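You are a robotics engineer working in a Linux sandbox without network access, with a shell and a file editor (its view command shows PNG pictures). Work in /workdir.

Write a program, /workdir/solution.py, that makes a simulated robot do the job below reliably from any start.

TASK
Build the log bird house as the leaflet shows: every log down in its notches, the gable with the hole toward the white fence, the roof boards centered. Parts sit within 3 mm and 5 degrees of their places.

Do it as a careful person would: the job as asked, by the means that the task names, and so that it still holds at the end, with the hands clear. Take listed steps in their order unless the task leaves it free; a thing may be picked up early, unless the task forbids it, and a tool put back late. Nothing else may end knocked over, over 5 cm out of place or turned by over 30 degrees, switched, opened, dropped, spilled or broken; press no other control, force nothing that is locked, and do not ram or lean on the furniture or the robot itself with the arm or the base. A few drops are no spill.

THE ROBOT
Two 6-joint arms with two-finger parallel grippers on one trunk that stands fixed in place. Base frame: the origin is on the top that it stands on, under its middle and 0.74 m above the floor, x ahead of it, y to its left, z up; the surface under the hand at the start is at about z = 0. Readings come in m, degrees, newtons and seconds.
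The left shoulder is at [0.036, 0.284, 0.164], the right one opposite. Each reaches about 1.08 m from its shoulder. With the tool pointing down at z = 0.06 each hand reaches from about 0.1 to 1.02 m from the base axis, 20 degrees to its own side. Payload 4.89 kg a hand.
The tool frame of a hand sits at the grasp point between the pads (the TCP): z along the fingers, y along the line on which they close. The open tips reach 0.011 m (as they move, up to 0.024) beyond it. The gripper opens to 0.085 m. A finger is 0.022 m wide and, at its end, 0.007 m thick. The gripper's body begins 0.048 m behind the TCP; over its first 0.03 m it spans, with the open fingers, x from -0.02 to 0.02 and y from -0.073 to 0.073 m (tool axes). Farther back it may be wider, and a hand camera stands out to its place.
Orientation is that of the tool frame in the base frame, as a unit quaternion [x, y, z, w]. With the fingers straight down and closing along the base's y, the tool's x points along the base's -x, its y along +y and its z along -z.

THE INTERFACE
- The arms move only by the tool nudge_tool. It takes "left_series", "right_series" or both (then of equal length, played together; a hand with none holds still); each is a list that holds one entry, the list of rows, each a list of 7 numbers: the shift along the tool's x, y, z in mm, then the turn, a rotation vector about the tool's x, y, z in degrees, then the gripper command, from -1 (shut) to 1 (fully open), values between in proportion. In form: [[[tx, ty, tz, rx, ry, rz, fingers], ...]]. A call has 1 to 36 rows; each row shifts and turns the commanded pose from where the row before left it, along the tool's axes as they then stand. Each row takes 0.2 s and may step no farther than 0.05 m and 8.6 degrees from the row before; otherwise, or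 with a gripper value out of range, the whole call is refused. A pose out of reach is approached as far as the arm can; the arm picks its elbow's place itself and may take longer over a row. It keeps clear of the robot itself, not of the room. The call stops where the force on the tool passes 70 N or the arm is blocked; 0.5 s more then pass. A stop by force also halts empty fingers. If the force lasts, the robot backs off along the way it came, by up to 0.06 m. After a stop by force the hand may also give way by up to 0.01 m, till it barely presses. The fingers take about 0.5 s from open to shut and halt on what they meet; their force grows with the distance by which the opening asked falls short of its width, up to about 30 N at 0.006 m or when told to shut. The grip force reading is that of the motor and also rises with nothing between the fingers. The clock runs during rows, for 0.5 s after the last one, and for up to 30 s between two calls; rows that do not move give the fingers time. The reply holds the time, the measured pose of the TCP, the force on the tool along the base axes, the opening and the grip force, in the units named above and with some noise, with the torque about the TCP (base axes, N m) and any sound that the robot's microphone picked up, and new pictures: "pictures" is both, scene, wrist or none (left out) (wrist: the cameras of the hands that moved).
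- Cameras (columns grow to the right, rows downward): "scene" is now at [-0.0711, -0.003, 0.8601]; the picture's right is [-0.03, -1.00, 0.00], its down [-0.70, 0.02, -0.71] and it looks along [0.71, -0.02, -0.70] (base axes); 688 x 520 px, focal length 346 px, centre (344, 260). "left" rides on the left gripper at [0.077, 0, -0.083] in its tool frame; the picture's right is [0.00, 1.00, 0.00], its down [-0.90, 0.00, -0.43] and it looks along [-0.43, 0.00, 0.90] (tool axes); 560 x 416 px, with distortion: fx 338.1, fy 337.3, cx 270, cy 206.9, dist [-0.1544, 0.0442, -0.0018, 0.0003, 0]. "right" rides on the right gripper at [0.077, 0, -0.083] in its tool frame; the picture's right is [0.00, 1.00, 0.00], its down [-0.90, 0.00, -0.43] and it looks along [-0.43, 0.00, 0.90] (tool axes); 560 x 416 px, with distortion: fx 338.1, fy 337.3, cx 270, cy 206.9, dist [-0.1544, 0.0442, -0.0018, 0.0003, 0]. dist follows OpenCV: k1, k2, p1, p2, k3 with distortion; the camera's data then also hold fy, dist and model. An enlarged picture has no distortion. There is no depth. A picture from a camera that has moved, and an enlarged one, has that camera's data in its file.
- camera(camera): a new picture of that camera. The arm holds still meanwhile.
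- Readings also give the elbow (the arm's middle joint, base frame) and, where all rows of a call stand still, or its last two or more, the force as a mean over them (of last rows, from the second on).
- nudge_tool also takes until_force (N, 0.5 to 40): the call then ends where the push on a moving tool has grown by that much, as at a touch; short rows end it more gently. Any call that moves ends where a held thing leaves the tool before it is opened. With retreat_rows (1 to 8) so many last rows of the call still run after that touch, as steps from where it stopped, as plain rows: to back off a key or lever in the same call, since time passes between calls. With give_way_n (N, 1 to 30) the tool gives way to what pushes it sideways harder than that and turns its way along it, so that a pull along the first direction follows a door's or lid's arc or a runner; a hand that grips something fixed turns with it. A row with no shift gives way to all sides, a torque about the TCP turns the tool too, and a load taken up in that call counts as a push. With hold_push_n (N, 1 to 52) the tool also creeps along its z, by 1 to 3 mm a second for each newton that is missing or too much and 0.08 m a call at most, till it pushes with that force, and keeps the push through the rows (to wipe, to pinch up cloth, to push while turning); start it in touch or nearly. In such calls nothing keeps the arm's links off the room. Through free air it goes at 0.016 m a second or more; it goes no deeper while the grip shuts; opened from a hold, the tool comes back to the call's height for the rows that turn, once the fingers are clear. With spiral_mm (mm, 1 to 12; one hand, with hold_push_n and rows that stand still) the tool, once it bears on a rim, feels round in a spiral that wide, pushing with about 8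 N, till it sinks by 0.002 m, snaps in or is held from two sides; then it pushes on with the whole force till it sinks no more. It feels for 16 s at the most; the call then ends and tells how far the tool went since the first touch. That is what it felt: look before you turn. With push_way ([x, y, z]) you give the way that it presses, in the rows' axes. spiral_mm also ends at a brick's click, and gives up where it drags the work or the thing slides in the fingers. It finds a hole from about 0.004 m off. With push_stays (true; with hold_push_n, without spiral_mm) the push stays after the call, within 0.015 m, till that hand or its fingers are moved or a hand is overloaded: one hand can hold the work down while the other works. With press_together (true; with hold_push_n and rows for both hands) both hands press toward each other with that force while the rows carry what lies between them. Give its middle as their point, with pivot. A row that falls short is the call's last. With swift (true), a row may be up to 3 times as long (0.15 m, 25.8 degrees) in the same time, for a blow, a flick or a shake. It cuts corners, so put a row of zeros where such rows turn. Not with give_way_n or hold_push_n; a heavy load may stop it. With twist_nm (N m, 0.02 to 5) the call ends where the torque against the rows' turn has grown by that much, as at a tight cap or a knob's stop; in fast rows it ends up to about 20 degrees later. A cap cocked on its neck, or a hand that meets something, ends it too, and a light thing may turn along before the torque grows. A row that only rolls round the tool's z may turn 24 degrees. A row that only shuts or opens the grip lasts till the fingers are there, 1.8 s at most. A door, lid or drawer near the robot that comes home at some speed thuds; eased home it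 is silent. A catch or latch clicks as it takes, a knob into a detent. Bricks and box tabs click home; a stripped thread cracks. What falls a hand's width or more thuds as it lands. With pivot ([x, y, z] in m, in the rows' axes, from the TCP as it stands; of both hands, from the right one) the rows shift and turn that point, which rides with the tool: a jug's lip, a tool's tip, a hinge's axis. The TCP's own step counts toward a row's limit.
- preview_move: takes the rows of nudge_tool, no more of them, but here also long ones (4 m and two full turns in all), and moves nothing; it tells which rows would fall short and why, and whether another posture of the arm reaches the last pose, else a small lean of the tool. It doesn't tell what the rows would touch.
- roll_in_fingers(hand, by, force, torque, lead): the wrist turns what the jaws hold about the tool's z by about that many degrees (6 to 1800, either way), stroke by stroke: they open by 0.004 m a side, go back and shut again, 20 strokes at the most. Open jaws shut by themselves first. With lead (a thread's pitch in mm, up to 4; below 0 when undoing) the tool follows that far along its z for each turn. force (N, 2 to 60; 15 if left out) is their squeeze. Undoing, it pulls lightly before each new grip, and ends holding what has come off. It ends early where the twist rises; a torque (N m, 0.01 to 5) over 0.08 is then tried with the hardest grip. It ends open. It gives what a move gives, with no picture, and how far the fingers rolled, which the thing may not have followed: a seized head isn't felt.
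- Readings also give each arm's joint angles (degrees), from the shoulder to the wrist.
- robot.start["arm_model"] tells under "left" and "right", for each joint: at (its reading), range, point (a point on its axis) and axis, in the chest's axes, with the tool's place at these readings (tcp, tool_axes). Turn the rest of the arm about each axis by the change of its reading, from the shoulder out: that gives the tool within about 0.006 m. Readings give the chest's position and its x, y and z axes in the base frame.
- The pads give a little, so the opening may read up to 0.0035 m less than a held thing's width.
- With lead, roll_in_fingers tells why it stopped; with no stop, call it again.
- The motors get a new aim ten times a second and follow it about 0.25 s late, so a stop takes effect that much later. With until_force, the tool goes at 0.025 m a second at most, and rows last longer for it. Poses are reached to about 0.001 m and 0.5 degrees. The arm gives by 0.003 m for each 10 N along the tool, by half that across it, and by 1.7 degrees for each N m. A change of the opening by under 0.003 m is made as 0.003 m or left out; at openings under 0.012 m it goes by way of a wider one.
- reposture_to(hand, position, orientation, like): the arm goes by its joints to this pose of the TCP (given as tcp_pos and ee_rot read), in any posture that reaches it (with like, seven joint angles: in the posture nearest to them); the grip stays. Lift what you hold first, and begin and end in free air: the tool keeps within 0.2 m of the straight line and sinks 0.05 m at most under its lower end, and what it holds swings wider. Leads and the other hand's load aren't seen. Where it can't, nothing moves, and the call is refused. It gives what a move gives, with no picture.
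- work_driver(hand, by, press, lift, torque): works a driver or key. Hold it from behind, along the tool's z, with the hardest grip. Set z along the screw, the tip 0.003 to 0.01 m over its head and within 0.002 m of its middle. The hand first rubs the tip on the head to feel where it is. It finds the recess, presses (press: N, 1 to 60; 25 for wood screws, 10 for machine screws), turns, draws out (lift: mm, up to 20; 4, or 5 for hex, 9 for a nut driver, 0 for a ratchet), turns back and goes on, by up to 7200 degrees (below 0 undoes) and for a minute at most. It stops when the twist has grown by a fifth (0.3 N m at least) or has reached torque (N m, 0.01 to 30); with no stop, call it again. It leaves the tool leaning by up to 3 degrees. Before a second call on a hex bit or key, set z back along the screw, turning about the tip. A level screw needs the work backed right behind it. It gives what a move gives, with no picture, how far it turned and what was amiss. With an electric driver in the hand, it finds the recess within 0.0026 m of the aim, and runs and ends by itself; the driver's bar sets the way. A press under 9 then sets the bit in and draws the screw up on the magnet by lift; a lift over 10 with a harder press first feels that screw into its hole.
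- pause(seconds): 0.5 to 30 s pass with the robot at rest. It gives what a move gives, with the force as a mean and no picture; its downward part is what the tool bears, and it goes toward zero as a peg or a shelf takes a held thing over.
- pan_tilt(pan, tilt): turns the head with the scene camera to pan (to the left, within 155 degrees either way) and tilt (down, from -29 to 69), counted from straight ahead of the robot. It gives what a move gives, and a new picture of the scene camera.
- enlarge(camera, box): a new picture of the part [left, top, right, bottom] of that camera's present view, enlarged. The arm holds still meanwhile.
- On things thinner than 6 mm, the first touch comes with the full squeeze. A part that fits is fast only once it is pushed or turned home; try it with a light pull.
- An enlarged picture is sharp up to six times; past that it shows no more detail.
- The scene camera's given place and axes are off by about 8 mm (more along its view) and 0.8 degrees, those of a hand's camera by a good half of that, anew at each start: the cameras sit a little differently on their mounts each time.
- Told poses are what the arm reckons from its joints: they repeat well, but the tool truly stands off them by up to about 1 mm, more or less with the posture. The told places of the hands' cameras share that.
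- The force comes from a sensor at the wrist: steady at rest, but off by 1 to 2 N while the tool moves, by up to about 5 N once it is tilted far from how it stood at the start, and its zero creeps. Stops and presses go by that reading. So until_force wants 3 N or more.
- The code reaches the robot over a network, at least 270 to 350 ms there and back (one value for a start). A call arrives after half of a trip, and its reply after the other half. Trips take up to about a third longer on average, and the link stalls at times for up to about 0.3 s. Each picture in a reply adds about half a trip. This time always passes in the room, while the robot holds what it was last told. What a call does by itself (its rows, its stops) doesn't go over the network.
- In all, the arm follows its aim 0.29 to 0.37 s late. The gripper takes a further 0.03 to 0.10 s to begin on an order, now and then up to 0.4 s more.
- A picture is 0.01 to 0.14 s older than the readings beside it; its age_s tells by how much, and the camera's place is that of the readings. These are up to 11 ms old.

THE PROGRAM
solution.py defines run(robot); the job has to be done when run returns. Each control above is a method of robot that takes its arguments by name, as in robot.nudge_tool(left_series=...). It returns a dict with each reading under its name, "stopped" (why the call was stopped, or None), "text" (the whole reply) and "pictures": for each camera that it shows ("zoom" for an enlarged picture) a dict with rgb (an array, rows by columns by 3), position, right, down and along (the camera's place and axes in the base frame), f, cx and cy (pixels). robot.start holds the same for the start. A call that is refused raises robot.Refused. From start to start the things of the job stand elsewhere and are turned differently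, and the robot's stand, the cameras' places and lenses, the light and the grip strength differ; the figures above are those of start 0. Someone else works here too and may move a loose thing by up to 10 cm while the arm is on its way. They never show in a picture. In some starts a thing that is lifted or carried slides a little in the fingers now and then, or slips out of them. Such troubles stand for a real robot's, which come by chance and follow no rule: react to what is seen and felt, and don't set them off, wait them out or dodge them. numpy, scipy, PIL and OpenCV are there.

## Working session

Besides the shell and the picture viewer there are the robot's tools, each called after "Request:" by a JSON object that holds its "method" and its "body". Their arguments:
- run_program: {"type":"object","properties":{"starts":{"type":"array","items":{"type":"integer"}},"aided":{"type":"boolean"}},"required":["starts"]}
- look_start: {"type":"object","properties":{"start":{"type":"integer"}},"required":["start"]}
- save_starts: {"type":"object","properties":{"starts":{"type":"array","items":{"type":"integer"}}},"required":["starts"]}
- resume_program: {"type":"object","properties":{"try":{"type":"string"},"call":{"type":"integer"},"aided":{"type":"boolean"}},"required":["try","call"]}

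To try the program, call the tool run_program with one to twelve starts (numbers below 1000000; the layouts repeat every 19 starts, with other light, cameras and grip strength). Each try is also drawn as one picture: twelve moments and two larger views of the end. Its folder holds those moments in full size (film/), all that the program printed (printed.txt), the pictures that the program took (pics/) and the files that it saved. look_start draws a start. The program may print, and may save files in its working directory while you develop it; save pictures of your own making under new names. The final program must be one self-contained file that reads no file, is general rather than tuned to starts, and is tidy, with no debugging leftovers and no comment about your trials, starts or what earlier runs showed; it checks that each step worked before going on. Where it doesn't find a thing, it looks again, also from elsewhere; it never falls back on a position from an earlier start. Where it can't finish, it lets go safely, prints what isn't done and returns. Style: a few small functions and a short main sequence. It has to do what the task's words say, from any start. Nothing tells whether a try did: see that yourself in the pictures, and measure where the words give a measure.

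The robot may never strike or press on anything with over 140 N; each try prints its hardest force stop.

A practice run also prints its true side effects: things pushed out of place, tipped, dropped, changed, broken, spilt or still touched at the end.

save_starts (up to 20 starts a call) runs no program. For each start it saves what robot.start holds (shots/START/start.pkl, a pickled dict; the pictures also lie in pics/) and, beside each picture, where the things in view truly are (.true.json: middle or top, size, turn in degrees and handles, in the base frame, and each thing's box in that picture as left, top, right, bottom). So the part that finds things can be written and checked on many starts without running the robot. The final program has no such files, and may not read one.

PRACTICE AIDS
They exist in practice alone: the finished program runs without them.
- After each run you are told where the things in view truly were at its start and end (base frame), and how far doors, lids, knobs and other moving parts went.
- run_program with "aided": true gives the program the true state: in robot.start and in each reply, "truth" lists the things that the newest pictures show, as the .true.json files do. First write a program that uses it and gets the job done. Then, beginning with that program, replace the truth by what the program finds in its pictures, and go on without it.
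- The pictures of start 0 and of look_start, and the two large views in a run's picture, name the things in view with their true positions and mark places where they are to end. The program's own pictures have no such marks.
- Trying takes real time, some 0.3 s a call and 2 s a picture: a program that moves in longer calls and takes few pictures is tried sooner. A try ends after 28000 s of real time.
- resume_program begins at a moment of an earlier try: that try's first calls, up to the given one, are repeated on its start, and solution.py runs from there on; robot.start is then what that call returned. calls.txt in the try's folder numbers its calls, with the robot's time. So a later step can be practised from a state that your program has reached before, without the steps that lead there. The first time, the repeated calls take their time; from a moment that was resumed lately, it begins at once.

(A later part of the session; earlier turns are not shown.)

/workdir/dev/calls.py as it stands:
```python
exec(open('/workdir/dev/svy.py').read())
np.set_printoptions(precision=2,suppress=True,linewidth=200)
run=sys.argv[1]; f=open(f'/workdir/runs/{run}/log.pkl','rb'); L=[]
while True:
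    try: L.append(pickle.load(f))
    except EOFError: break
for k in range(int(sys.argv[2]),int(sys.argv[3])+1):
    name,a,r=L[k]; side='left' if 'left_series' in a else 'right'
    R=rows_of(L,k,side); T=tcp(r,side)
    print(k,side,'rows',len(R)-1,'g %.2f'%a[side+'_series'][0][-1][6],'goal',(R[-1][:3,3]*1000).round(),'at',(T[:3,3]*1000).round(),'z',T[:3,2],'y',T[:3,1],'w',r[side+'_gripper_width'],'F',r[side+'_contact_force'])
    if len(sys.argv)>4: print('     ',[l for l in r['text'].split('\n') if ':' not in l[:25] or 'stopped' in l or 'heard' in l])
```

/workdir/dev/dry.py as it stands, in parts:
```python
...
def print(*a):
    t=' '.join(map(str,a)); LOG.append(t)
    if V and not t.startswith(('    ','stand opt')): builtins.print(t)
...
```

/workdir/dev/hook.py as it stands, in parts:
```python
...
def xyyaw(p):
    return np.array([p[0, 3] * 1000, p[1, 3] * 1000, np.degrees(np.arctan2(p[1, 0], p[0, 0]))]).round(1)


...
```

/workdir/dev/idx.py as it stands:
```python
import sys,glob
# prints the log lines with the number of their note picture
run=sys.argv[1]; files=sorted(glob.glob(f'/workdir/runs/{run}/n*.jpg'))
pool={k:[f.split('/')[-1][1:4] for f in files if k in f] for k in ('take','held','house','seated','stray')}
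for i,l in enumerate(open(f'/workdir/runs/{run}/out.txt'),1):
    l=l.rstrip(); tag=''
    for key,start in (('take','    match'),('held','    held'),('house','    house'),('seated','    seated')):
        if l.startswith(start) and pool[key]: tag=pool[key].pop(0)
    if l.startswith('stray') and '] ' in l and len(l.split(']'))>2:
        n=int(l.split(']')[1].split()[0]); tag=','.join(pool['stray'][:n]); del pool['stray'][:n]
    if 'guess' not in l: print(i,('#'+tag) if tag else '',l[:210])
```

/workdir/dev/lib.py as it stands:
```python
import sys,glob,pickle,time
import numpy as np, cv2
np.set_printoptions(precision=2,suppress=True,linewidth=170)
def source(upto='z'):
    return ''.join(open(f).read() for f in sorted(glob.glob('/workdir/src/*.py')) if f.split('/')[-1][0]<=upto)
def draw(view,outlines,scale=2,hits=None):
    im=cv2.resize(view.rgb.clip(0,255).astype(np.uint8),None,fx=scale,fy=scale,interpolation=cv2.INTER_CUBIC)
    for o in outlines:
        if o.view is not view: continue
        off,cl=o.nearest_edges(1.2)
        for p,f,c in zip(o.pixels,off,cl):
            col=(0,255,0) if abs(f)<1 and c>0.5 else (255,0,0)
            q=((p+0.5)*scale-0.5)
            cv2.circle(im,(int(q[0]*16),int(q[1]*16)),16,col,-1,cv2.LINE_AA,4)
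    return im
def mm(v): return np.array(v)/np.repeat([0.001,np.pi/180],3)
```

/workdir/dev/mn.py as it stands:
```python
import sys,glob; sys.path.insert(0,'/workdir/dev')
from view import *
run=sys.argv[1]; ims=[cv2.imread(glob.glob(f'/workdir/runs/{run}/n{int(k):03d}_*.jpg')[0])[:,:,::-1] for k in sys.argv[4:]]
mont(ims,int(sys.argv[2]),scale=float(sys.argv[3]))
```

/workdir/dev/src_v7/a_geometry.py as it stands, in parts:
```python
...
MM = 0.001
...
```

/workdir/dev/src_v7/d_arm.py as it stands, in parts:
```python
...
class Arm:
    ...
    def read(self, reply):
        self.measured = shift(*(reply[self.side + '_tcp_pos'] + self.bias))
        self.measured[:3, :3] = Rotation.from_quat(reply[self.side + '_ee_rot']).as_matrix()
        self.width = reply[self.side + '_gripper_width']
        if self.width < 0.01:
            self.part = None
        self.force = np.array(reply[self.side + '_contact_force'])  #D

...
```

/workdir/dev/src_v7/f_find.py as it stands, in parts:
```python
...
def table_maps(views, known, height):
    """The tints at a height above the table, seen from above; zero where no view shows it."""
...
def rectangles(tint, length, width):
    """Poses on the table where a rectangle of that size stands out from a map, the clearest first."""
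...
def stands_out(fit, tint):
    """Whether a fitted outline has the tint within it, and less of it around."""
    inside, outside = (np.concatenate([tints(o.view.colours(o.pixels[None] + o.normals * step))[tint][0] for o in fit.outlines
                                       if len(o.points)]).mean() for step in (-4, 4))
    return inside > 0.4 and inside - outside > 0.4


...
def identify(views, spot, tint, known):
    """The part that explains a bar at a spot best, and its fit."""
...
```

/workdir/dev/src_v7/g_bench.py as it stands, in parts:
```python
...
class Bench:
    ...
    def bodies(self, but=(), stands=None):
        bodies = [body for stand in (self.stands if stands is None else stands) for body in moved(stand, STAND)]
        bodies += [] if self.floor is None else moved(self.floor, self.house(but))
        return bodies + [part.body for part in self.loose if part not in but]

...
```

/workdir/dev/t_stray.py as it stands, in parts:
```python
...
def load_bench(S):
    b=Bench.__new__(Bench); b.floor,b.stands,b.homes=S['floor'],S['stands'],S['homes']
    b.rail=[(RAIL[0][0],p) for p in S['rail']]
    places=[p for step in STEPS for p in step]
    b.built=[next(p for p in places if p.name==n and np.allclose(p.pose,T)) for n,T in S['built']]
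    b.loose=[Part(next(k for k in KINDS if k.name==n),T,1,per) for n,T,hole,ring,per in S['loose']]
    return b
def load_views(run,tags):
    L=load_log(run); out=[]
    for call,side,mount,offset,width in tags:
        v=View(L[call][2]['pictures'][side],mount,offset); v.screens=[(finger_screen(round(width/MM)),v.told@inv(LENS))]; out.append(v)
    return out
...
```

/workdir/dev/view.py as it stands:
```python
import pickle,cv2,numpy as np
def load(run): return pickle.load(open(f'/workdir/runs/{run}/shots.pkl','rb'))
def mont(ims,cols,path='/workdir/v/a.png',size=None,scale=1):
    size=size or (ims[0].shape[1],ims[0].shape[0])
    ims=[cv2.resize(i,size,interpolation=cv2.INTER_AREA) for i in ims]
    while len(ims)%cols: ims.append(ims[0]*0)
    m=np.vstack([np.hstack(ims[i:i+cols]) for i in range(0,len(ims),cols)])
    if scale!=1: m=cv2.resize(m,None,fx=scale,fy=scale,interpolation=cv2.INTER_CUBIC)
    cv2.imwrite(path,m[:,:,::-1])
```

```bash
cd /workdir && python3 dev/calls.py 020_start44 1013 1025 | cut -c1-250; python3 dev/mn.py 020_start44 2 0.6 247 248; grep -n "\[88[0-9]\. *30" runs/020_start44/out.txt | head -5 | cut -c1-260
```

```text
1013 left rows 1 g 0.01 goal [800.  71. 189.] at [800.  71. 189.] z [ 0.01 -0.62 -0.79] y [-0.02  0.79 -0.62] w 0.0428 F [-0.3, -2.2, -1.3]
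1014 left rows 23 g -1.00 goal [822. 301. 108.] at [823. 301. 108.] z [ 0.15  0.09 -0.98] y [ 0.5  -0.87 -0.  ] w 0.0 F [-0.2, 0.1, -0.3]
1015 left rows 1 g -1.00 goal [823. 301. 108.] at [823. 301. 107.] z [ 0.15  0.09 -0.98] y [ 0.5  -0.87  0.  ] w 0.0 F [-0.1, 0.1, -0.2]
1016 left rows 2 g -1.00 goal [823. 300. 107.] at [823. 301. 107.] z [ 0.15  0.1  -0.98] y [ 0.5  -0.87 -0.01] w 0.0 F [0.0, -0.2, -0.5]
1017 left rows 7 g -1.00 goal [823. 301.  48.] at [823. 302.  49.] z [ 0.15  0.1  -0.98] y [ 0.5  -0.87 -0.01] w 0.0 F [-0.3, 0.3, -0.2]
1018 left rows 7 g -1.00 goal [823. 301.  39.] at [823. 301.  39.] z [ 0.16  0.1  -0.98] y [ 0.5  -0.87 -0.01] w 0.0 F [-0.4, 0.3, -0.5]
1019 left rows 5 g -1.00 goal [822. 301. 104.] at [822. 301. 104.] z [ 0.16  0.1  -0.98] y [ 0.5  -0.87 -0.01] w 0.0 F [-0.4, 0.7, -1.2]
1020 left rows 7 g -1.00 goal [881. 330. 265.] at [882. 330. 265.] z [ 0. -0. -1.] y [ 0.87 -0.5   0.01] w 0.0 F [-0.6, 0.6, -0.9]
1021 left rows 1 g -1.00 goal [882. 330. 265.] at [882. 330. 265.] z [ 0. -0. -1.] y [ 0.86 -0.5   0.  ] w 0.0 F [-0.7, 0.4, -0.9]
1022 left rows 7 g -1.00 goal [772. 260. 232.] at [772. 260. 233.] z [ 0.46  0.29 -0.84] y [ 0.78 -0.59  0.22] w 0.0 F [0.9, -0.5, -0.3]
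1023 left rows 1 g -1.00 goal [772. 260. 233.] at [772. 261. 232.] z [ 0.46  0.29 -0.84] y [ 0.78 -0.59  0.22] w 0.0 F [0.9, -0.6, -0.5]
1024 left rows 7 g -1.00 goal [866. 244. 252.] at [866. 243. 252.] z [ 0.09  0.35 -0.93] y [ 0.54 -0.81 -0.25] w 0.0 F [-0.6, 0.8, -1.1]
1025 left rows 1 g -1.00 goal [866. 243. 252.] at [866. 243. 252.] z [ 0.09  0.35 -0.93] y [ 0.54 -0.81 -0.25] w 0.0 F [-0.6, 0.7, -0.8]
13:loose 9 l [897. 160.  12.] 0.89* | g [610.  90. -73.] 0.93* | l [ 911. -119.    1.] 0.88* | g [660. 249. -25.] 0.91* | l [ 911. -169.   -1.] 0.88* | r [890. 396.  12.] 0.89* | s [ 699. -180.    0.] 0.84* | s [ 716. -233.   -1.] 0.83* | r [888. 304.   5.] 0.
89:loose 8 g [660. 249. -25.] 0.90 | g [609.  90. -73.] 0.88 | l [898. 159.  12.] 0.87 | s [ 558. -238.  -82.] 0.82 | r [890. 396.  12.] 0.90 | s [ 699. -182.    1.] 0.78 | l [ 911. -327.    1.] 0.86 | l [ 911. -380.   -1.] 0.87 | s [ 949. -510.   40.] 0.83 | 
90:loose 10 g [659. 249. -25.] 0.89 | g [609.  91. -73.] 0.89 | r [888. 304.   5.] 0.89 | s [ 557. -239.  -82.] 0.83 | l [ 911. -328.    1.] 0.86 | r [825. 505.   5.] 0.89 | r [890. 396.  12.] 0.82 | s [ 699. -181.    1.] 0.80 | l [ 934. -215.   -4.] 0.88 | l 
272:loose 3 l [ 934. -216.   -5.] 0.88 | r [905. 232.   4.] 0.78 | r [888. 306.   5.] 0.85
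287:loose 8 g [660. 249. -25.] 0.82 | r [889. 303.   5.] 0.58 | r [825. 506.   5.] 0.65
```

View /workdir/v/a.png

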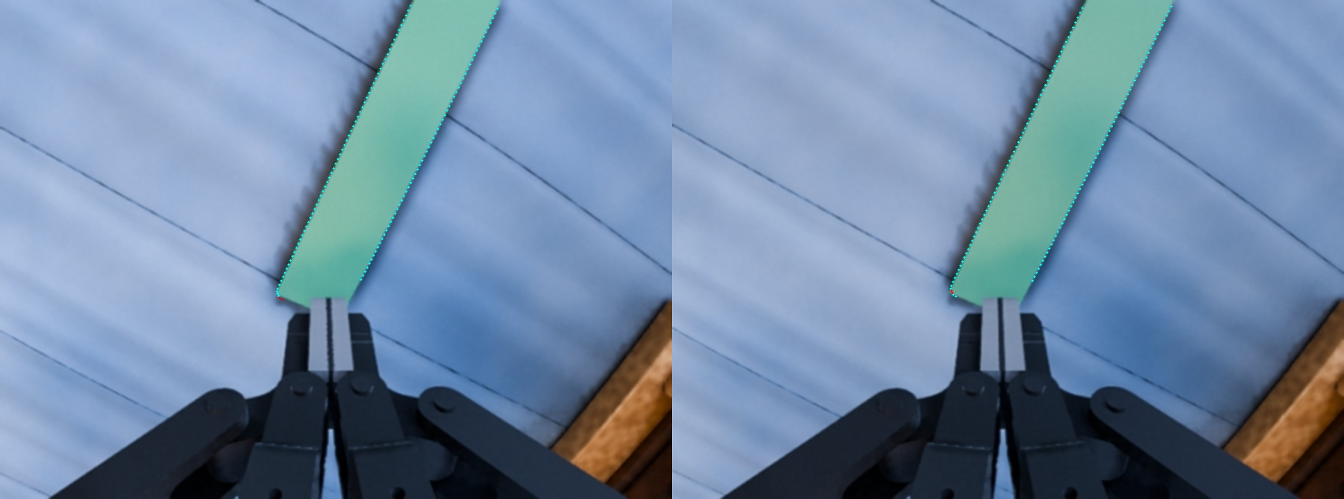

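```bash
cd /workdir && python3 - <<'E'
import pickle,glob,numpy as np
np.set_printoptions(precision=3,suppress=True)
fs=sorted(glob.glob('runs/020_start44/state*.pkl'),key=lambda f:int(''.join(c for c in f.split('state')[1] if c.isdigit()) or 0))
last=None
for f in fs:
    s=pickle.load(open(f,'rb'))
    d=[(n,(p[:3,3]*1000).round().tolist(),per) for n,p,h,r,per in s['loose'] if n=='roof board']
    print(f.split('/')[-1],d)
E
grep -n "^stray\|Looking" runs/020_start44/out.txt | cut -c1-200
```

```text
state.pkl [('roof board', [890.0, 397.0, 5.0], False), ('roof board', [888.0, 304.0, 5.0], False), ('roof board', [825.0, 505.0, 5.0], False), ('roof board', [903.0, 230.0, 5.0], False)]
state68.pkl [('roof board', [890.0, 397.0, 5.0], False), ('roof board', [888.0, 304.0, 5.0], False), ('roof board', [825.0, 505.0, 5.0], False), ('roof board', [903.0, 230.0, 5.0], False)]
state96.pkl [('roof board', [890.0, 397.0, 5.0], False), ('roof board', [888.0, 304.0, 5.0], False), ('roof board', [825.0, 505.0, 5.0], False), ('roof board', [903.0, 230.0, 5.0], False)]
state112.pkl [('roof board', [890.0, 397.0, 5.0], False), ('roof board', [888.0, 304.0, 5.0], False), ('roof board', [825.0, 505.0, 5.0], False), ('roof board', [903.0, 230.0, 5.0], False)]
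state128.pkl [('roof board', [890.0, 397.0, 5.0], False), ('roof board', [888.0, 304.0, 5.0], False), ('roof board', [825.0, 505.0, 5.0], False), ('roof board', [903.0, 230.0, 5.0], False)]
state227.pkl [('roof board', [888.0, 304.0, 5.0], False), ('roof board', [825.0, 505.0, 5.0], False), ('roof board', [890.0, 396.0, 5.0], False), ('roof board', [903.0, 230.0, 5.0], False)]
state247.pkl [('roof board', [888.0, 304.0, 5.0], False), ('roof board', [825.0, 505.0, 5.0], False), ('roof board', [890.0, 396.0, 5.0], False), ('roof board', [903.0, 230.0, 5.0], False)]
state263.pkl [('roof board', [888.0, 304.0, 5.0], False), ('roof board', [825.0, 505.0, 5.0], False), ('roof board', [890.0, 396.0, 5.0], False), ('roof board', [903.0, 230.0, 5.0], False)]
state280.pkl [('roof board', [888.0, 304.0, 5.0], False), ('roof board', [825.0, 505.0, 5.0], False), ('roof board', [890.0, 396.0, 5.0], False), ('roof board', [903.0, 230.0, 5.0], False)]
state296.pkl [('roof board', [888.0, 304.0, 5.0], False), ('roof board', [825.0, 505.0, 5.0], False), ('roof board', [890.0, 396.0, 5.0], False), ('roof board', [903.0, 230.0, 5.0], False)]
state312.pkl [('roof board', [888.0, 304.0, 5.0], False), ('roof board', [825.0, 505.0, 5.0], False), ('roof board', [890.0, 396.0, 5.0], False), ('roof board', [903.0, 230.0, 5.0], False)]
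state328.pkl [('roof board', [888.0, 304.0, 5.0], False), ('roof board', [825.0, 505.0, 5.0], False), ('roof board', [890.0, 396.0, 5.0], False), ('roof board', [903.0, 230.0, 5.0], False)]
state355.pkl [('roof board', [888.0, 304.0, 5.0], False), ('roof board', [825.0, 505.0, 5.0], False), ('roof board', [890.0, 396.0, 5.0], False), ('roof board', [903.0, 230.0, 5.0], False)]
state380.pkl [('roof board', [888.0, 304.0, 5.0], False), ('roof board', [825.0, 505.0, 5.0], False), ('roof board', [890.0, 396.0, 5.0], False), ('roof board', [903.0, 230.0, 5.0], False)]
state397.pkl [('roof board', [888.0, 304.0, 5.0], False), ('roof board', [825.0, 505.0, 5.0], False), ('roof board', [890.0, 396.0, 5.0], False), ('roof board', [903.0, 230.0, 5.0], False)]
state413.pkl [('roof board', [888.0, 304.0, 5.0], False), ('roof board', [825.0, 505.0, 5.0], False), ('roof board', [890.0, 396.0, 5.0], False), ('roof board', [903.0, 230.0, 5.0], False)]
state551.pkl [('roof board', [891.0, 397.0, 5.0], False), ('roof board', [908.0, 229.0, 5.0], False), ('roof board', [825.0, 505.0, 5.0], False), ('roof board', [888.0, 303.0, 8.0], True)]
state701.pkl [('roof board', [904.0, 230.0, 5.0], False), ('roof board', [890.0, 397.0, 5.0], False), ('roof board', [825.0, 504.0, 5.0], False), ('roof board', [888.0, 303.0, 8.0], True), ('roof board', [825.0, 505.0, 5.0], True)]
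state723.pkl [('roof board', [904.0, 230.0, 5.0], False), ('roof board', [890.0, 397.0, 5.0], False), ('roof board', [825.0, 504.0, 5.0], False), ('roof board', [888.0, 303.0, 8.0], True), ('roof board', [825.0, 505.0, 5.0], True)]
state741.pkl [('roof board', [904.0, 230.0, 5.0], False), ('roof board', [890.0, 397.0, 5.0], False), ('roof board', [825.0, 504.0, 5.0], False), ('roof board', [888.0, 303.0, 8.0], True), ('roof board', [825.0, 505.0, 5.0], True)]
state789.pkl [('roof board', [904.0, 230.0, 5.0], False), ('roof board', [890.0, 397.0, 5.0], False), ('roof board', [825.0, 504.0, 5.0], False), ('roof board', [888.0, 303.0, 8.0], True), ('roof board', [825.0, 505.0, 5.0], True)]
state806.pkl [('roof board', [904.0, 230.0, 5.0], False), ('roof board', [890.0, 397.0, 5.0], False), ('roof board', [825.0, 504.0, 5.0], False), ('roof board', [888.0, 303.0, 8.0], True), ('roof board', [825.0, 505.0, 5.0], True)]
state846.pkl [('roof board', [904.0, 230.0, 5.0], False), ('roof board', [890.0, 397.0, 5.0], False), ('roof board', [825.0, 504.0, 5.0], False), ('roof board', [888.0, 303.0, 8.0], True), ('roof board', [825.0, 505.0, 5.0], True)]
state885.pkl [('roof board', [904.0, 230.0, 5.0], False), ('roof board', [890.0, 397.0, 5.0], False), ('roof board', [825.0, 504.0, 5.0], False), ('roof board', [888.0, 303.0, 8.0], True)]
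state902.pkl [('roof board', [890.0, 396.0, 5.0], False), ('roof board', [904.0, 230.0, 5.0], False), ('roof board', [888.0, 303.0, 8.0], True)]
state925.pkl [('roof board', [838.0, 229.0, 5.0], False), ('roof board', [888.0, 303.0, 8.0], True), ('roof board', [838.0, 229.0, 13.0], True)]
state942.pkl [('roof board', [838.0, 229.0, 5.0], False), ('roof board', [888.0, 303.0, 8.0], True)]
state958.pkl [('roof board', [903.0, 229.0, 5.0], False), ('roof board', [888.0, 303.0, 8.0], True)]
state982.pkl [('roof board', [870.0, 163.0, 5.0], False), ('roof board', [888.0, 303.0, 8.0], True)]
state997.pkl [('roof board', [859.0, 194.0, 5.0], False), ('roof board', [888.0, 303.0, 8.0], True)]
state1013.pkl [('roof board', [888.0, 303.0, 8.0], True)]
state1025.pkl [('roof board', [889.0, 304.0, 7.0], True)]
state1037.pkl [('roof board', [890.0, 304.0, 7.0], True)]
state1049.pkl [('roof board', [890.0, 304.0, 7.0], True)]
state1061.pkl [('roof board', [889.0, 304.0, 7.0], True)]
state1073.pkl [('roof board', [889.0, 304.0, 7.0], True)]
state1085.pkl [('roof board', [890.0, 304.0, 6.0], True)]
state1097.pkl [('roof board', [891.0, 304.0, 6.0], True)]
state1109.pkl [('roof board', [891.0, 304.0, 6.0], True)]
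state1121.pkl [('roof board', [889.0, 304.0, 6.0], True)]
state1133.pkl [('roof board', [890.0, 304.0, 7.0], True)]
state1145.pkl [('roof board', [890.0, 304.0, 7.0], True)]
29:Looking again: test drop.
72:Looking again: test drop.
88:stray long log [0.8  0.05 0.09] 3 0.48 [810.22  53.41  48.47 -10.19  -0.17   1.42]
105:stray long log [0.81 0.01 0.  ] 3 0.62 [809.19  54.8   44.85  -4.74   0.06   1.53]
209:Looking again: test drop.
270:Looking again: test drop.
286:stray gable [0.72 0.02 0.23] 3 0.28 [ 809.81   43.7   121.97   22.99 -111.87   68.47]
303:stray gable [0.81 0.01 0.  ] 3 0.29 [808.46  45.2  105.48  52.4  -55.34 121.75]
305:stray roof board [0.81 0.01 0.  ] 3
320:stray gable [0.68 0.14 0.  ] 3 0.29 [817.89 276.31  72.37  34.89  60.62 -11.29]
322:stray roof board [0.68 0.14 0.  ] 3
337:stray gable [0.92 0.12 0.  ] 3 0.27 [ 786.53  206.81   82.41   82.25   41.33 -143.76]
341:stray roof board [0.92 0.12 0.  ] 3 0.28 [891.23 257.04  87.   -64.52  34.24  58.13]
356:stray gable [0.88 0.42 0.  ] 3 0.05 [719.49 455.18  13.27   3.82 109.92 138.53]
370:stray roof board [0.88 0.42 0.  ] 3 0.81 [887.81 303.47   7.61  17.34   0.83   4.9 ]
385:stray gable [0.62 0.42 0.  ] 3 0.24 [545.94 308.2  112.21  80.77 -36.96  57.36]
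400:stray gable [ 0.68 -0.14  0.  ] 3 0.39 [791.85  -8.89  76.32 -25.11  34.77  34.66]
415:stray gable [ 0.92 -0.12  0.  ] 3 0.27 [ 890.08   23.25  162.36 -136.83  -53.15   88.55]
418:stray gable [ 0.88 -0.42  0.  ] 3
421:stray gable [ 0.62 -0.42  0.  ] 3
431:Looking again: test drop.
447:stray gable [0.7  0.06 0.26] 3 0.24 [ 797.28   74.52   85.89  -71.21  -59.86 -134.06]
449:stray roof board [0.7  0.06 0.26] 3
466:stray gable [0.81 0.01 0.  ] 3 0.62 [709.32 119.48  11.01 -88.5  -19.53  19.09]
468:stray roof board [0.81 0.01 0.  ] 3
483:stray gable [0.68 0.14 0.  ] 3 0.34 [788.63 266.17  74.27  33.97  62.17  -5.73]
485:stray roof board [0.68 0.14 0.  ] 3
500:stray gable [0.92 0.12 0.  ] 3 0.53 [763.56  96.47 131.39  79.39 -43.45  42.13]
515:stray gable [0.88 0.42 0.  ] 3 0.21 [856.98 371.67  80.87  12.6  -66.38  59.25]
521:stray roof board [0.88 0.42 0.  ] 3 0.69 [824.6  504.63   4.61  -3.15  -0.59   5.18]
536:stray gable [0.62 0.42 0.  ] 3 0.23 [563.42 311.67 102.46 -76.2    7.34 118.59]
551:stray gable [ 0.68 -0.14  0.  ] 3 0.39 [792.95  -7.95  75.41 -26.49  33.87  34.74]
566:stray gable [ 0.92 -0.12  0.  ] 3 0.26 [883.57  54.52  98.06  32.57  15.67  53.4 ]
569:stray gable [ 0.88 -0.42  0.  ] 3
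572:stray gable [ 0.62 -0.42  0.  ] 3
582:Looking again: the left hand missed its part.
598:stray gable [0.69 0.14 0.1 ] 3 0.78 [708.98 123.91  20.87  -0.47  -0.2   23.96]
690:Looking again: the roof board is not where it was.
702:Looking again: test drop.
718:stray roof board [0.8  0.16 0.18] 3 0.86 [838.5  229.42  13.36  -0.05   0.03  12.27]
739:Looking again: the roof board is not where it was.
752:Looking again: test drop.
```

```bash
cd /workdir && python3 dev/idx.py 020_start44 | sed -n '/^286/,/^305/p' | cut -c1-330; echo ======; python3 dev/idx.py 020_start45 | grep -v "held\|house 0\|down None\|home short\|width\|cost\|fits" | cut -c1-200 | sed -n '/ridge/,$p' | head -120
```

```text
286 #108,109,110 stray gable [0.72 0.02 0.23] 3 0.28 [ 809.81   43.7   121.97   22.99 -111.87   68.47]
287  loose 8 g [660. 249. -25.] 0.82 | r [889. 303.   5.] 0.58 | r [825. 506.   5.] 0.65
288  loose 10 g [659. 250. -25.] 0.87 | l [ 934. -215.   -4.] 0.89 | r [888. 304.   5.] 0.76 | r [825. 505.   5.] 0.79 | r [890. 396.  12.] 0.73*
289  loose 5 l [ 934. -216.   -5.] 0.88 | r [888. 305.   5.] 0.77 | g [660. 250. -25.] 0.75
302        fits [(-148, 0.23), (-161, 0.24), (-155, 0.22), (-165, 0.21), (-174, 0.18), (-163, 0.19), (-187, 0.19), (-107, 0.29), (-201, 0.17), (-163, 0.23), (-170, 0.19), (-181, 0.16)]
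303 #111,112,113 stray gable [0.81 0.01 0.  ] 3 0.29 [808.46  45.2  105.48  52.4  -55.34 121.75]
304        fits []
305  stray roof board [0.81 0.01 0.  ] 3
======
287  ridge log call 390
289    take right long log [836.2 -84.4  -5.3] +20/+16 lean -14
290 #122     match 0.83 [-0.28 -0.52 -0.38 -0.01 -0.01  0.14]
294    hand over right [0.62 0.   0.19] -20/+0
298    DROP long log row 8 of 11 [778.58  42.49 212.71] call 407
299    [call 408 t=1118.1] heard: thud
300  Looking again: test drop.
301  house again 3 1 0.66 [787.   43.4  -0.1]
302  loose 4 r [870. 302.  -3.] 0.89 | l [793. 239.  -5.] 0.60*
316 #126,127,128 stray long log [0.77 0.04 0.21] 3 0.37 [786.78  43.9   94.92 -10.57  52.08  26.78]
318  stray roof board [0.77 0.04 0.21] 3
319  loose 8 r [888. 388.  -2.] 0.89 | r [888. 526. -44.] 0.78 | r [893. 231.   4.] 0.72* | r [870. 301.  -3.] 0.70
320  loose 10 r [870. 301.  -3.] 0.91 | l [793. 239.  -5.] 0.78* | r [887. 525. -44.] 0.87 | r [887. 388.  -2.] 0.65
321  loose 3
324 #129,130,131 stray roof board [0.79 0.04 0.  ] 3 0.28 [856.09 205.39  81.03 -82.96 -21.16 152.98]
325  loose 3
327  stray roof board [0.68 0.14 0.  ] 3
328  loose 4 r [893. 230.   4.] 0.86*
342 #132,133,134 stray long log [0.92 0.12 0.  ] 3 0.35 [823.21  70.62 136.33  13.36 -33.76  56.62]
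343  loose 4 r [870. 301.  -3.] 0.77 | r [893. 230.   4.] 0.78 | r [888. 388.  -2.] 0.68 | r [887. 525. -44.] 0.69
345  stray long log [0.88 0.42 0.  ] 3
346  loose 3 r [887. 526. -44.] 0.82
348  stray long log [0.62 0.42 0.  ] 3
349  loose 4 r [870. 301.  -3.] 0.79 | r [892. 230.   4.] 0.71
363 #135,136,137 stray long log [ 0.68 -0.14  0.  ] 3 0.33 [779.16   9.46 191.73  -7.26  21.04  36.38]
364  loose 3
378 #138,139,140 stray long log [ 0.92 -0.12  0.  ] 3 0.47 [783.85  15.18 150.   -35.84  25.48 112.29]
379  loose 3
381  stray long log [ 0.88 -0.42  0.  ] 3
382  loose 3
384  stray long log [ 0.62 -0.42  0.  ] 3
385 #141     seated 0.78 [ 0.49  0.18  0.4  -0.    0.02  0.07] 164 169
386 #142     seated 0.68 [ 1.52 -0.14  0.29  0.03  0.02 -0.12] 120 123
387  ridge log call 534
388    none
389  Looking again: no long log is found.
390  house again 3 1 0.66 [787.1  43.4  -0.1]
391  loose 3
393  stray long log [ 0.63 -0.43  0.27] 3
394  loose 8 r [888. 388.  -2.] 0.91 | r [887. 526. -44.] 0.78 | r [871. 301.  -3.] 0.72 | r [893. 231.   4.] 0.70
395  loose 10 r [870. 302.  -3.] 0.82 | l [793. 239.  -5.] 0.71* | r [887. 526. -44.] 0.83 | r [887. 389.  -2.] 0.61
396  loose 3
399 #143,144,145 stray roof board [0.79 0.04 0.  ] 3 0.30 [858.31 205.5   80.42 -81.5  -28.4  155.9 ]
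400  loose 3
402  stray roof board [0.68 0.14 0.  ] 3
403  loose 4 r [892. 230.   5.] 0.84*
417 #146,147,148 stray long log [0.92 0.12 0.  ] 3 0.37 [812.07  70.31 106.56  17.27 -36.83  54.4 ]
418  loose 3 r [870. 301.  -3.] 0.76 | r [887. 525. -44.] 0.69 | r [888. 388.  -2.] 0.66 | s [779. 238.  -7.] 0.55*
420  stray long log [0.88 0.42 0.  ] 3
421  loose 3 r [887. 526. -44.] 0.84
423  stray long log [0.62 0.42 0.  ] 3
424  loose 4 r [870. 302.  -3.] 0.81 | r [892. 230.   4.] 0.79
438 #149,150,151 stray long log [ 0.68 -0.14  0.  ] 3 0.34 [749.51  21.19 147.71 -27.07  26.16  89.28]
439  loose 3
453 #152,153,154 stray long log [ 0.92 -0.12  0.  ] 3 0.47 [835.31  35.78 170.99 -56.06  24.58 109.23]
454  loose 3
456  stray long log [ 0.88 -0.42  0.  ] 3
457  loose 3
459  stray long log [ 0.62 -0.42  0.  ] 3
460 #155     seated 0.74 [0.55 0.04 0.39 0.1  0.02 0.03] 145 144
461 #156     seated 0.67 [ 1.58 -0.16  0.38  0.02  0.01 -0.16] 111 118
462  ridge log call 654
463    none
464  Looking again: no long log is found.
465  house again 3 1 0.67 [787.   43.4  -0.1]
466  loose 3
468  stray long log [ 0.63 -0.43  0.26] 3
469  loose 8 r [888. 388.  -2.] 0.90 | r [887. 526. -44.] 0.75 | r [870. 301.  -3.] 0.71 | r [893. 231.   4.] 0.71
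470  loose 10 r [870. 301.  -3.] 0.94 | l [794. 238.  -5.] 0.79* | r [887. 525. -44.] 0.88 | r [887. 388.  -2.] 0.65
471  loose 3
474 #157,158,159 stray roof board [0.79 0.04 0.  ] 3 0.28 [855.9  205.46  80.56 -83.56 -25.35 153.32]
475  loose 3
477  stray roof board [0.68 0.14 0.  ] 3
478  loose 4 r [893. 230.   5.] 0.86*
492 #160,161,162 stray long log [0.92 0.12 0.  ] 3 0.36 [816.23  69.59 119.76  16.4  -48.44  44.4 ]
493  loose 4 r [870. 302.  -3.] 0.76 | r [893. 230.   4.] 0.77 | r [887. 525. -44.] 0.69 | r [888. 388.  -2.] 0.66
495  stray long log [0.88 0.42 0.  ] 3
496  loose 3 r [887. 526. -44.] 0.80
498  stray long log [0.62 0.42 0.  ] 3
499  loose 3
513 #163,164,165 stray long log [ 0.68 -0.14  0.  ] 3 0.42 [775.9    0.06 123.28  -6.66  39.59  32.5 ]
514  loose 3
528 #166,167,168 stray long log [ 0.92 -0.12  0.  ] 3 0.11 [776.29  33.   172.42 -43.05  26.13 109.75]
529  loose 3
531  stray long log [ 0.88 -0.42  0.  ] 3
532  loose 3
534  stray long log [ 0.62 -0.42  0.  ] 3
535 #169     seated 0.80 [0.6  0.09 0.52 0.08 0.01 0.05] 176 176
536 #170     seated 0.68 [ 1.55 -0.16  0.45  0.01 -0.01 -0.13] 114 117
537  ridge log call 772
538    none
539  Looking again: no long log is found.
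540  house again 3 1 0.67 [787.   43.2  -0. ]
541  loose 3
543  stray long log [ 0.63 -0.43  0.27] 3
544  loose 8 r [887. 526. -44.] 0.80 | r [888. 388.  -2.] 0.88 | r [870. 301.  -3.] 0.72 | r [893. 231.   4.] 0.71
545  loose 10 r [870. 301.  -3.] 0.91 | l [794. 238.  -5.] 0.79* | r [887. 525. -44.] 0.86 | r [887. 389.  -2.] 0.64
546  loose 4 r [887. 388.  -2.] 0.93 | r [886. 527. -44.] 0.94 | r [893. 231.   4.] 0.62*
549 #171,172,173 stray roof board [0.79 0.04 0.  ] 3 0.28 [856.77 204.64  83.65 -82.68 -31.31 155.34]
550  loose 3
552  stray roof board [0.68 0.14 0.  ] 3
553  loose 4 r [870. 302.  -3.] 0.82 | r [893. 230.   4.] 0.68*
567 #174,175,176 stray long log [0.92 0.12 0.  ] 3 0.85 [792.66 238.83  18.51  -7.78  -3.68 174.75]
581 #177,178,179 stray roof board [0.92 0.12 0.  ] 3 0.58 [892.11 227.01  19.76  47.18   1.67   4.21]
582 #180     seated 0.79 [ 0.65 -0.05  0.89  0.06  0.    0.03] 176 179
583 #181     seated 0.68 [ 1.56 -0.19  0.72 -0.07 -0.01 -0.14] 117 118
584  ridge log call 853
586    take left long log [792.7 238.8 174.8] -10/+0 lean 0
587 #182     match 0.93 [ 0.07 -0.38  1.52  0.81 -0.17  0.09]
591    hand over left [0.61 0.   0.11] +30/+16
595    put right ridge log [  0.   0. 146.]
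600    [call 875 t=2610.8] stopped in row 11 (right hand): the force on the tool changed by as much as was asked; the commanded pose now lies on the row's line, as far along as the tool got
601      down stopped in row 11 (right hand): the force on the tool changed by as much as was asked; the commanded pose now lies on the row's line, as far along as the tool got short 6.5 [-0.2 -0.1  0
607 #193     seated 0.76 [-0.39  0.17  0.03 -0.01 -0.03  0.09] 49 52
608  lower roof board call 882
610    take left roof board [869.9 301.5  -3.4] -10/+0 lean 0
611 #194     match 0.95 [-0.06 -0.28  0.4  -0.01  0.02  0.04]
614    DROP roof board row 3 of 8 [842.47 240.21  92.38] call 890
615  Looking again: test drop.
616  house again 3 1 0.67 [787.   43.4  -0.1]
```

```bash
cd /workdir && python3 dev/idx.py 020_start45 | grep -v "width\|cost\|fits" | cut -c1-200 | sed -n '/^616/,$p' | grep -v "^[0-9]*  loose [0-9]*$" | head -90
```

```text
616  house again 3 1 0.67 [787.   43.4  -0.1]
617  loose 4 r [848. 295.   2.] 0.88* | r [887. 389.  -2.] 0.82
618 #196     seated 0.71 [-0.52  1.19  0.14  0.04 -0.02  0.08] 121 117
619  lower roof board call 908
621    take left roof board [848.  295.1   1.8] -10/+0 lean 0
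622 #197     match 0.95 [-0.12  0.46  0.28  0.    0.03 -0.02]
624 #198     held 0.88 w 38.1 [ 0.7   0.06 -0.25  0.   -0.01 -0.04] [42. 37. 36. 33.]
625    put left lower roof board [  0.  62. 116.]
626 #199     held 0.89 w 38.1 [-0.2   0.08  0.19 -0.    0.04  0.09] [42. 34. 33.]
627 #200     house 0.77 [786.5  42.5  -0.2] [-0.61 -0.25  0.09]
628 #201     held 0.83 w 38.1 [ 0.06  0.08  0.25 -0.    0.02  0.04] [36. 34. 34.]
629 #202     house 0.76 [786.4  42.7  -0.2] [-0.68 -0.    0.11]
630      down None short 2.7 [ 0.1 -1.3 -1.2]
631      home short 0.6 [ 0.2 -0.8  1.2]
632 #203     house 0.74 [786.3  42.3  -0.1] [-0.97  0.05  0.12]
633 #204     seated 0.91 [ 0.06 -1.19  2.24  0.03 -0.44  0.13] 61 75
634  house again 3 1 0.67 [787.1  43.6  -0.1]
635 #205     seated 0.81 [ 0.36 -0.97  0.46  0.59  0.16  0.03] 158 173
636  lower roof board call 931
638    take left roof board [886.2 526.7 -43.5] +0/+25 lean 0
639 #206     match 0.96 [ 1.62 -1.15  0.05 -0.   -0.01 -0.05]
641 #207     held 0.89 w 38.1 [ 0.08  0.27 -0.32 -0.   -0.02  0.11] [34. 29. 29. 26.]
642    DROP roof board row 22 of 52 [841.38 265.7  147.55] call 939
643  Looking again: test drop.
644  house again 3 1 0.71 [787.1  44.   -0.1]
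645  loose 3 r [886. 388.  -2.] 0.79
659 #208,209,210 stray roof board [0.83 0.24 0.18] 3 0.48 [896.9  269.07  21.41 -11.34   9.73 146.46]
660  loose 8 r [888. 388.  -2.] 0.87
661  loose 10 r [887. 388.  -2.] 0.73
662  loose 5 r [887. 388.  -2.] 0.78
676 #211,212,213 stray roof board [0.79 0.04 0.  ] 3 0.40 [ 796.06  106.89  134.52   -0.05  -39.51 -175.45]
691 #214,215,216 stray roof board [0.68 0.14 0.  ] 3 0.54 [783.03 110.16 120.77 -30.69   1.47  -0.16]
706 #217,218,219 stray roof board [0.92 0.12 0.  ] 3 0.43 [892.08 224.47  20.68   0.12   7.32   8.29]
707  loose 3 r [887. 388.  -2.] 0.73
721 #220,221,222 stray roof board [0.88 0.42 0.  ] 3 0.62 [888.83 275.58  21.33  -6.4    9.41 146.61]
722 #223     seated 0.84 [-0.01 -0.9   0.21  0.68  0.12  0.13] 187 208
723  lower roof board call 1030
725    take left roof board [888.8 275.6 147.3] +0/+25 lean 0
726 #224     match 0.69 [-4.77  1.8  -2.42  0.31  2.31 -0.73]
728  Looking again: the left hand missed its part.
729  house again 3 1 0.68 [787.2  43.4  -0.1]
730  loose 3 r [887. 388.  -2.] 0.85
731 #225     seated 0.83 [ 0.15 -1.25  0.39  0.57  0.16  0.03] 169 173
732  lower roof board call 1052
734    take left roof board [891.9 271.2 146.8] +10/+35 lean 0
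735 #226     match 0.19 [-7.74  5.44 -0.19 -0.37  0.11 -2.41]
736  Looking again: the roof board is not where it was.
737  house again 3 1 0.67 [787.2  43.3  -0.1]
738  loose 3 r [887. 388.  -2.] 0.92
752 #227,228,229 stray roof board [0.86 0.3  0.1 ] 3 0.55 [890.89 256.53  22.03  -5.14  27.06 142.48]
753  loose 8 r [888. 388.  -2.] 0.88
754  loose 10 r [887. 388.  -2.] 0.67
769 #230,231,232 stray roof board [0.79 0.04 0.  ] 3 0.36 [787.44 106.33 122.8  -36.78  -4.4   -1.06]
784 #233,234,235 stray roof board [0.68 0.14 0.  ] 3 0.63 [781.09 107.08 117.54 -42.59  -0.86  -0.09]
785 #236     seated 0.84 [ 0.56 -1.1   0.6   0.5   0.13  0.22] 128 121
786  lower roof board call 1123
788    take left roof board [781.1 107.1   0.2] +0/+25 lean 0
789 #237     match 0.86 [ 5.69  0.3  -1.97  0.32  0.67  0.47]
791 #238     held 0.89 w 38.4 [ 0.41  0.27 -2.12  0.   -0.01  0.07] [29. 28. 26. 25.]
792    put left lower roof board [  0. -62. 116.]
793 #239     held 0.74 w 38.4 [0.11 0.14 0.24 0.   0.01 0.03] [22. 15. 12.]
794 #240     house 0.70 [787.   44.1  -0.1] [ 0.81 -0.08 -0.15]
795 #241     held 0.78 w 38.4 [ 0.13 -0.06  0.31  0.    0.02 -0.08] [25. 20. 18.]
796 #242     house 0.67 [787.2  44.4  -0.1] [ 0.79 -0.12 -0.15]
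797      down None short 2.7 [ 0.4 -1.9  0.8]
798      home short -0.1 [ 0.2 -2.6  0.9]
799 #243     house 0.65 [787.2  44.2  -0.1] [ 0.63 -0.07 -0.17]
800 #244     seated 0.94 [-0.98  0.08 -0.06  0.    0.04  0.15] 62 59
801  upper roof board call 1139
803    take left roof board [887.2 388.4  -1.9] -10/+0 lean 0
804 #245     match 0.94 [-0.23 -0.67  0.3  -0.    0.02  0.2 ]
806 #246     held 0.91 w 38.1 [ 0.15  0.18 -1.05  0.   -0.04  0.13] [43. 38. 37. 36.]
807    put left upper roof board [  0.  32. 140.]
808 #247     held 0.93 w 38.1 [-0.   -0.02 -0.17  0.    0.   -0.06] [45. 38. 35.]
809 #248     house 0.70 [786.4  43.2  -0.1] [-0.49 -0.09  0.14]
810 #249     held 0.91 w 38.1 [-0.05  0.03 -0.09  0.    0.01  0.03] [42. 35. 34.]
811 #250     house 0.67 [786.3  43.3  -0.2] [-1.25  0.35  0.15]
812      down None short 2.3 [-0.2 -1.5 -0.9]
813      home short 0.4 [ 0.6 -1.3 -0.7]
814 #251     house 0.66 [786.3  43.5  -0.2] [-0.1  -0.27  0.13]
815 #252     seated 0.53 [-0.34  1.55  0.18 -0.01 -0.02  0.02] 6 9
816  upper roof board call 1155
817    none
818    drag left roof board [892.1 227.    4.4] [-30.37  26.03  -0.  ] [ 0.09  0.15 -0.98]
819 #253     match 0.31 [ 5.85 -3.56  1.31 -1.2   0.49 -0.03]
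820  Looking again: the roof board is not where it was.
821  house again 3 49 0.59 [787.2  44.1  -0. ]
822  loose 3 r [893. 258. -32.] 0.58*
836 #254,255,256 stray roof board [0.82 0.23 0.13] 3 0.68 [891.62 256.85  14.43   0.66  16.08 146.35]
837 #257     seated 0.49 [ 1.22  2.61  0.21 -0.32 -0.01  0.  ] -8 5
```

```bash
cd /workdir && cat dev/t_stray.py dev/svy.py | head -120; ls runs/020_start44/stray* | tr '\n' ' '
```

```text
exec(open('/workdir/dev/svy.py').read())
import types, resource, builtins
def load_bench(S):
    b=Bench.__new__(Bench); b.floor,b.stands,b.homes=S['floor'],S['stands'],S['homes']
    b.rail=[(RAIL[0][0],p) for p in S['rail']]
    places=[p for step in STEPS for p in step]
    b.built=[next(p for p in places if p.name==n and np.allclose(p.pose,T)) for n,T in S['built']]
    b.loose=[Part(next(k for k in KINDS if k.name==n),T,1,per) for n,T,hole,ring,per in S['loose']]
    return b
def load_views(run,tags):
    L=load_log(run); out=[]
    for call,side,mount,offset,width in tags:
        v=View(L[call][2]['pictures'][side],mount,offset); v.screens=[(finger_screen(round(width/MM)),v.told@inv(LENS))]; out.append(v)
    return out
if __name__=='__main__':
    ims=[]
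    for f in sys.argv[1:]:
        run=f.split('/')[-2]; S=pickle.load(open(f,'rb')); b=load_bench(S); views=load_views(run,S['views'])
        kind=next(k for k in KINDS if k.name==S['kind']); t=time.time()
        print=lambda *a: builtins.print(*a) if 'guess' not in str(a[0]) else None
        fit=find_stray(views,kind,S['spot'],b.bodies()+b.rail)
        builtins.print(f,S['spot'],'%.0fs %dMB'%(time.time()-t,resource.getrusage(0).ru_maxrss/1000),fit and (round(fit.match,2),mm(untwist(fit.pose))))
        ims+=[draw(v,fit.outlines if fit else []) for v in views]
    mont(ims,3,scale=0.5)
import sys; sys.path.insert(0,'/workdir/dev')
from lib import *; from view import *; from rec import *
import json
exec(source('i'))
def views_of(run,mounts=None,most=18):
    L=load_log(run); out=[]; w={}
    for k,(name,a,r) in enumerate(L):
        if len(out)>=most: break
        for side in SIDES:
            if side+'_gripper_width' in r: w[side]=r[side+'_gripper_width']
        for side in (r['pictures'] if name!='start' else ()):
            if side not in SIDES: continue
            v=View(r['pictures'][side],mounts[side] if mounts else np.eye(4)); T=v.told@inv(LENS)
            v.screens=[(finger_screen(round(w[side]/MM)),T)]; v.side=side; v.tool=T; v.call=k; v.reply=r; out.append(v)
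    return out
def truth(n):
    return json.load(open(f'/workdir/shots/{n%19}/pics/000_scene.true.json'))['things']
def xyyaw(p): return np.array([p[0,3]*1000,p[1,3]*1000,np.degrees(np.arctan2(p[1,0],p[0,0]))])
def floor_of(n):
    fl=truth(n)[0]; return shift(*fl['centre'][:2])@turn('z',fl['yaw']-90)@shift(-0.0175)
def state(run): return pickle.load(open(f'/workdir/runs/{run}/state.pkl','rb'))
def tcp(r,side):
    T=shift(*r[side+'_tcp_pos']); T[:3,:3]=Rotation.from_quat(r[side+'_ee_rot']).as_matrix(); return T
def rows_of(L,k,side):
    T=tcp(L[k-1][2],side); out=[T]
    for row in L[k][1][side+'_series'][0]: T=T@twist(np.array(row[:6])*STEP_UNITS); out.append(T)
    return np.array(out)
runs/020_start44/stray177_long.pkl runs/020_start44/stray227_long.pkl runs/020_start44/stray439_gable.pkl runs/020_start44/stray493_gable.pkl runs/020_start44/stray493_roof.pkl runs/020_start44/stray500_gable.pkl runs/020_start44/stray500_roof.pkl runs/020_start44/stray512_gable.pkl runs/020_start44/stray512_roof.pkl runs/020_start44/stray519_gable.pkl runs/020_start44/stray519_roof.pkl runs/020_start44/stray526_gable.pkl runs/020_start44/stray533_gable.pkl runs/020_start44/stray539_gable.pkl runs/020_start44/stray545_gable.pkl runs/020_start44/stray551_gable.pkl runs/020_start44/stray578_gable.pkl runs/020_start44/stray578_roof.pkl runs/020_start44/stray635_gable.pkl runs/020_start44/stray635_roof.pkl runs/020_start44/stray645_gable.pkl runs/020_start44/stray645_roof.pkl runs/020_start44/stray656_gable.pkl runs/020_start44/stray664_gable.pkl runs/020_start44/stray664_roof.pkl runs/020_start44/stray671_gable.pkl runs/020_start44/stray678_gable.pkl runs/020_start44/stray684_gable.pkl runs/020_start44/stray692_gable.pkl runs/020_start44/stray698_gable.pkl runs/020_start44/stray721_gable.pkl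 runs/020_start44/stray925_roof.pkl 
```

```bash
cd /workdir && cat > dev/t_loose.py <<'E'
__name__='x'; exec(open('/workdir/dev/t_stray.py').read())
np.set_printoptions(precision=2,suppress=True,linewidth=200)
ims=[]
for f in sys.argv[1:]:
    run=f.split('/')[-2]; S=pickle.load(open(f,'rb')); b=load_bench(S); views=load_views(run,S['views'])
    known=b.bodies(b.loose)+b.rail; maps=table_maps(views,known,12*MM)
    print(f,[(p.kind.name[0],xyyaw(p.pose).round()) for p in b.loose])
    for tint,width in (('wood',0.022),('green',0.038)):
        for spot in itertools.islice(rectangles(maps[tint],0.16,width),30):
            part,fit=identify(views,spot,tint,known)
            if fit.match>0.3: print('  ',tint,xyyaw(spot).round(),part.kind.name,xyyaw(part.pose).round(),'%.2f'%fit.match,stands_out(fit,tint))
    ims+=[v.rgb.clip(0,255).astype(np.uint8) for v in views]
    m=((maps['green']+1)*127).clip(0,255).astype(np.uint8)[::-1,::-1]; ims.append(cv2.resize(np.dstack([m]*3),(560,416)))
mont(ims,4,scale=0.6)
E
python3 dev/t_loose.py runs/020_start44/stray526_gable.pkl runs/020_start44/stray519_roof.pkl
```

```text
runs/020_start44/stray526_gable.pkl [('r', array([891., 397.,  12.])), ('r', array([908., 229.,   4.])), ('l', array([ 934., -216.,   -5.])), ('g', array([659., 249., -25.])), ('r', array([825., 505.,   5.])), ('r', array([888., 303.,   5.]))]
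   wood [671. 245. -26.] gable [660. 249. -25.] 0.85 True
   wood [812. 101.   2.] long log [818.  90.   1.] 0.82 True
   green [890. 398.  14.] roof board [891. 397.  12.] 0.79 True
   green [890. 308.   6.] roof board [889. 304.   5.] 0.85 True
   green [890. 233.   2.] roof board [908. 229.   4.] 0.83 True
   green [812. 500.   2.] roof board [827. 506.   6.] 0.82 True
runs/020_start44/stray519_roof.pkl [('r', array([888., 304.,   5.])), ('r', array([904., 229.,   3.])), ('l', array([ 934., -216.,   -5.])), ('g', array([659., 249., -25.])), ('r', array([825., 505.,   5.]))]
   wood [659. 251. -26.] gable [660. 249. -25.] 0.90 True
   wood [785. 101.   2.] short log [795.  90.   1.] 0.46 True
   wood [665. 230. -14.] gable [657. 243. -20.] 0.41 True
   green [881. 305.   6.] roof board [888. 304.   5.] 0.84 True
   green [908. 233.   6.] roof board [904. 229.   3.] 0.87 True
   green [836. 506.   2.] roof board [825. 505.   5.] 0.64 True
   green [977. 314.   6.] roof board [970. 311.   5.] 0.52 True
```

View /workdir/v/a.png

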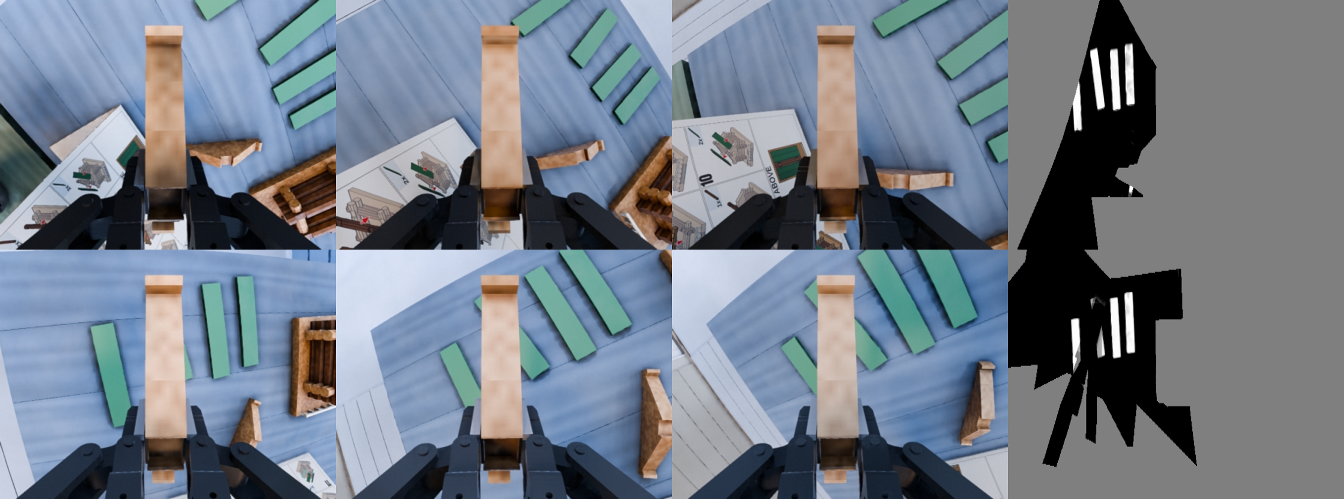

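```bash
cd /workdir && grep -n "70 N\|blocked\|passed" runs/020_start48/out.txt runs/020_start42/out.txt runs/020_start39/out.txt runs/020_start41/out.txt runs/020_start43/out.txt runs/020_start47/out.txt runs/020_start49/out.txt runs/020_start65/out.txt| cut -c1-260; echo; python3 dev/idx.py 020_start42 | grep -B6 -A1 "missed" | cut -c1-200
```

```text
runs/020_start48/out.txt:250:  [call 388 t=1068.5] stopped in row 4 (right hand): the force on the tool passed its limit at 70 N (the readings are from after the stop); the commanded pose is now the measured one

475  upper roof board call 691
476    cost 17.1
477    take left roof board [883.2 144.2  -3.1] -60/+0 lean 0
478 #184     match 0.93 [ 0.17  0.95 -0.16 -0.    0.01 -0.14]
479    [call 696 t=1980.8] stopped in row 7 (left hand): the force on the tool changed by as much as was asked; the commanded pose now lies on the row's line, as far along as the tool got
480      width 47.7 stopped in row 7 (left hand): the force on the tool changed by as much as was asked; the commanded pose now lies on the row's line, as far along as the tool got
481  Looking again: the left hand missed its part.
482  house again 3 1 0.80 [837.1 -30.1  -1.2]
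--
486  upper roof board call 712
487    cost 25.1
488    take left roof board [883.1 145.   -3.4] -60/+0 lean 0
489 #187     match 0.80 [ 2.5   0.35 -0.25  0.    0.03  0.01]
490    [call 716 t=2038.0] stopped in row 7 (left hand): the force on the tool changed by as much as was asked; the commanded pose now lies on the row's line, as far along as the tool got
491      width 48.5 stopped in row 7 (left hand): the force on the tool changed by as much as was asked; the commanded pose now lies on the row's line, as far along as the tool got
492  Looking again: the left hand missed its part.
493  house again 3 1 0.79 [837.1 -29.8  -1.2]
--
497  upper roof board call 732
498    cost 33.1
499    take left roof board [883.1 145.   -3.4] -60/+0 lean 0
500 #190     match 0.80 [ 2.54  0.49 -0.23 -0.    0.02 -0.01]
501    [call 736 t=2094.9] stopped in row 6 (left hand): the force on the tool changed by as much as was asked; the commanded pose now lies on the row's line, as far along as the tool got
502      width 48.8 stopped in row 6 (left hand): the force on the tool changed by as much as was asked; the commanded pose now lies on the row's line, as far along as the tool got
503  Looking again: the left hand missed its part.
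504  house again 3 1 0.80 [837.1 -30.1  -1.2]
```

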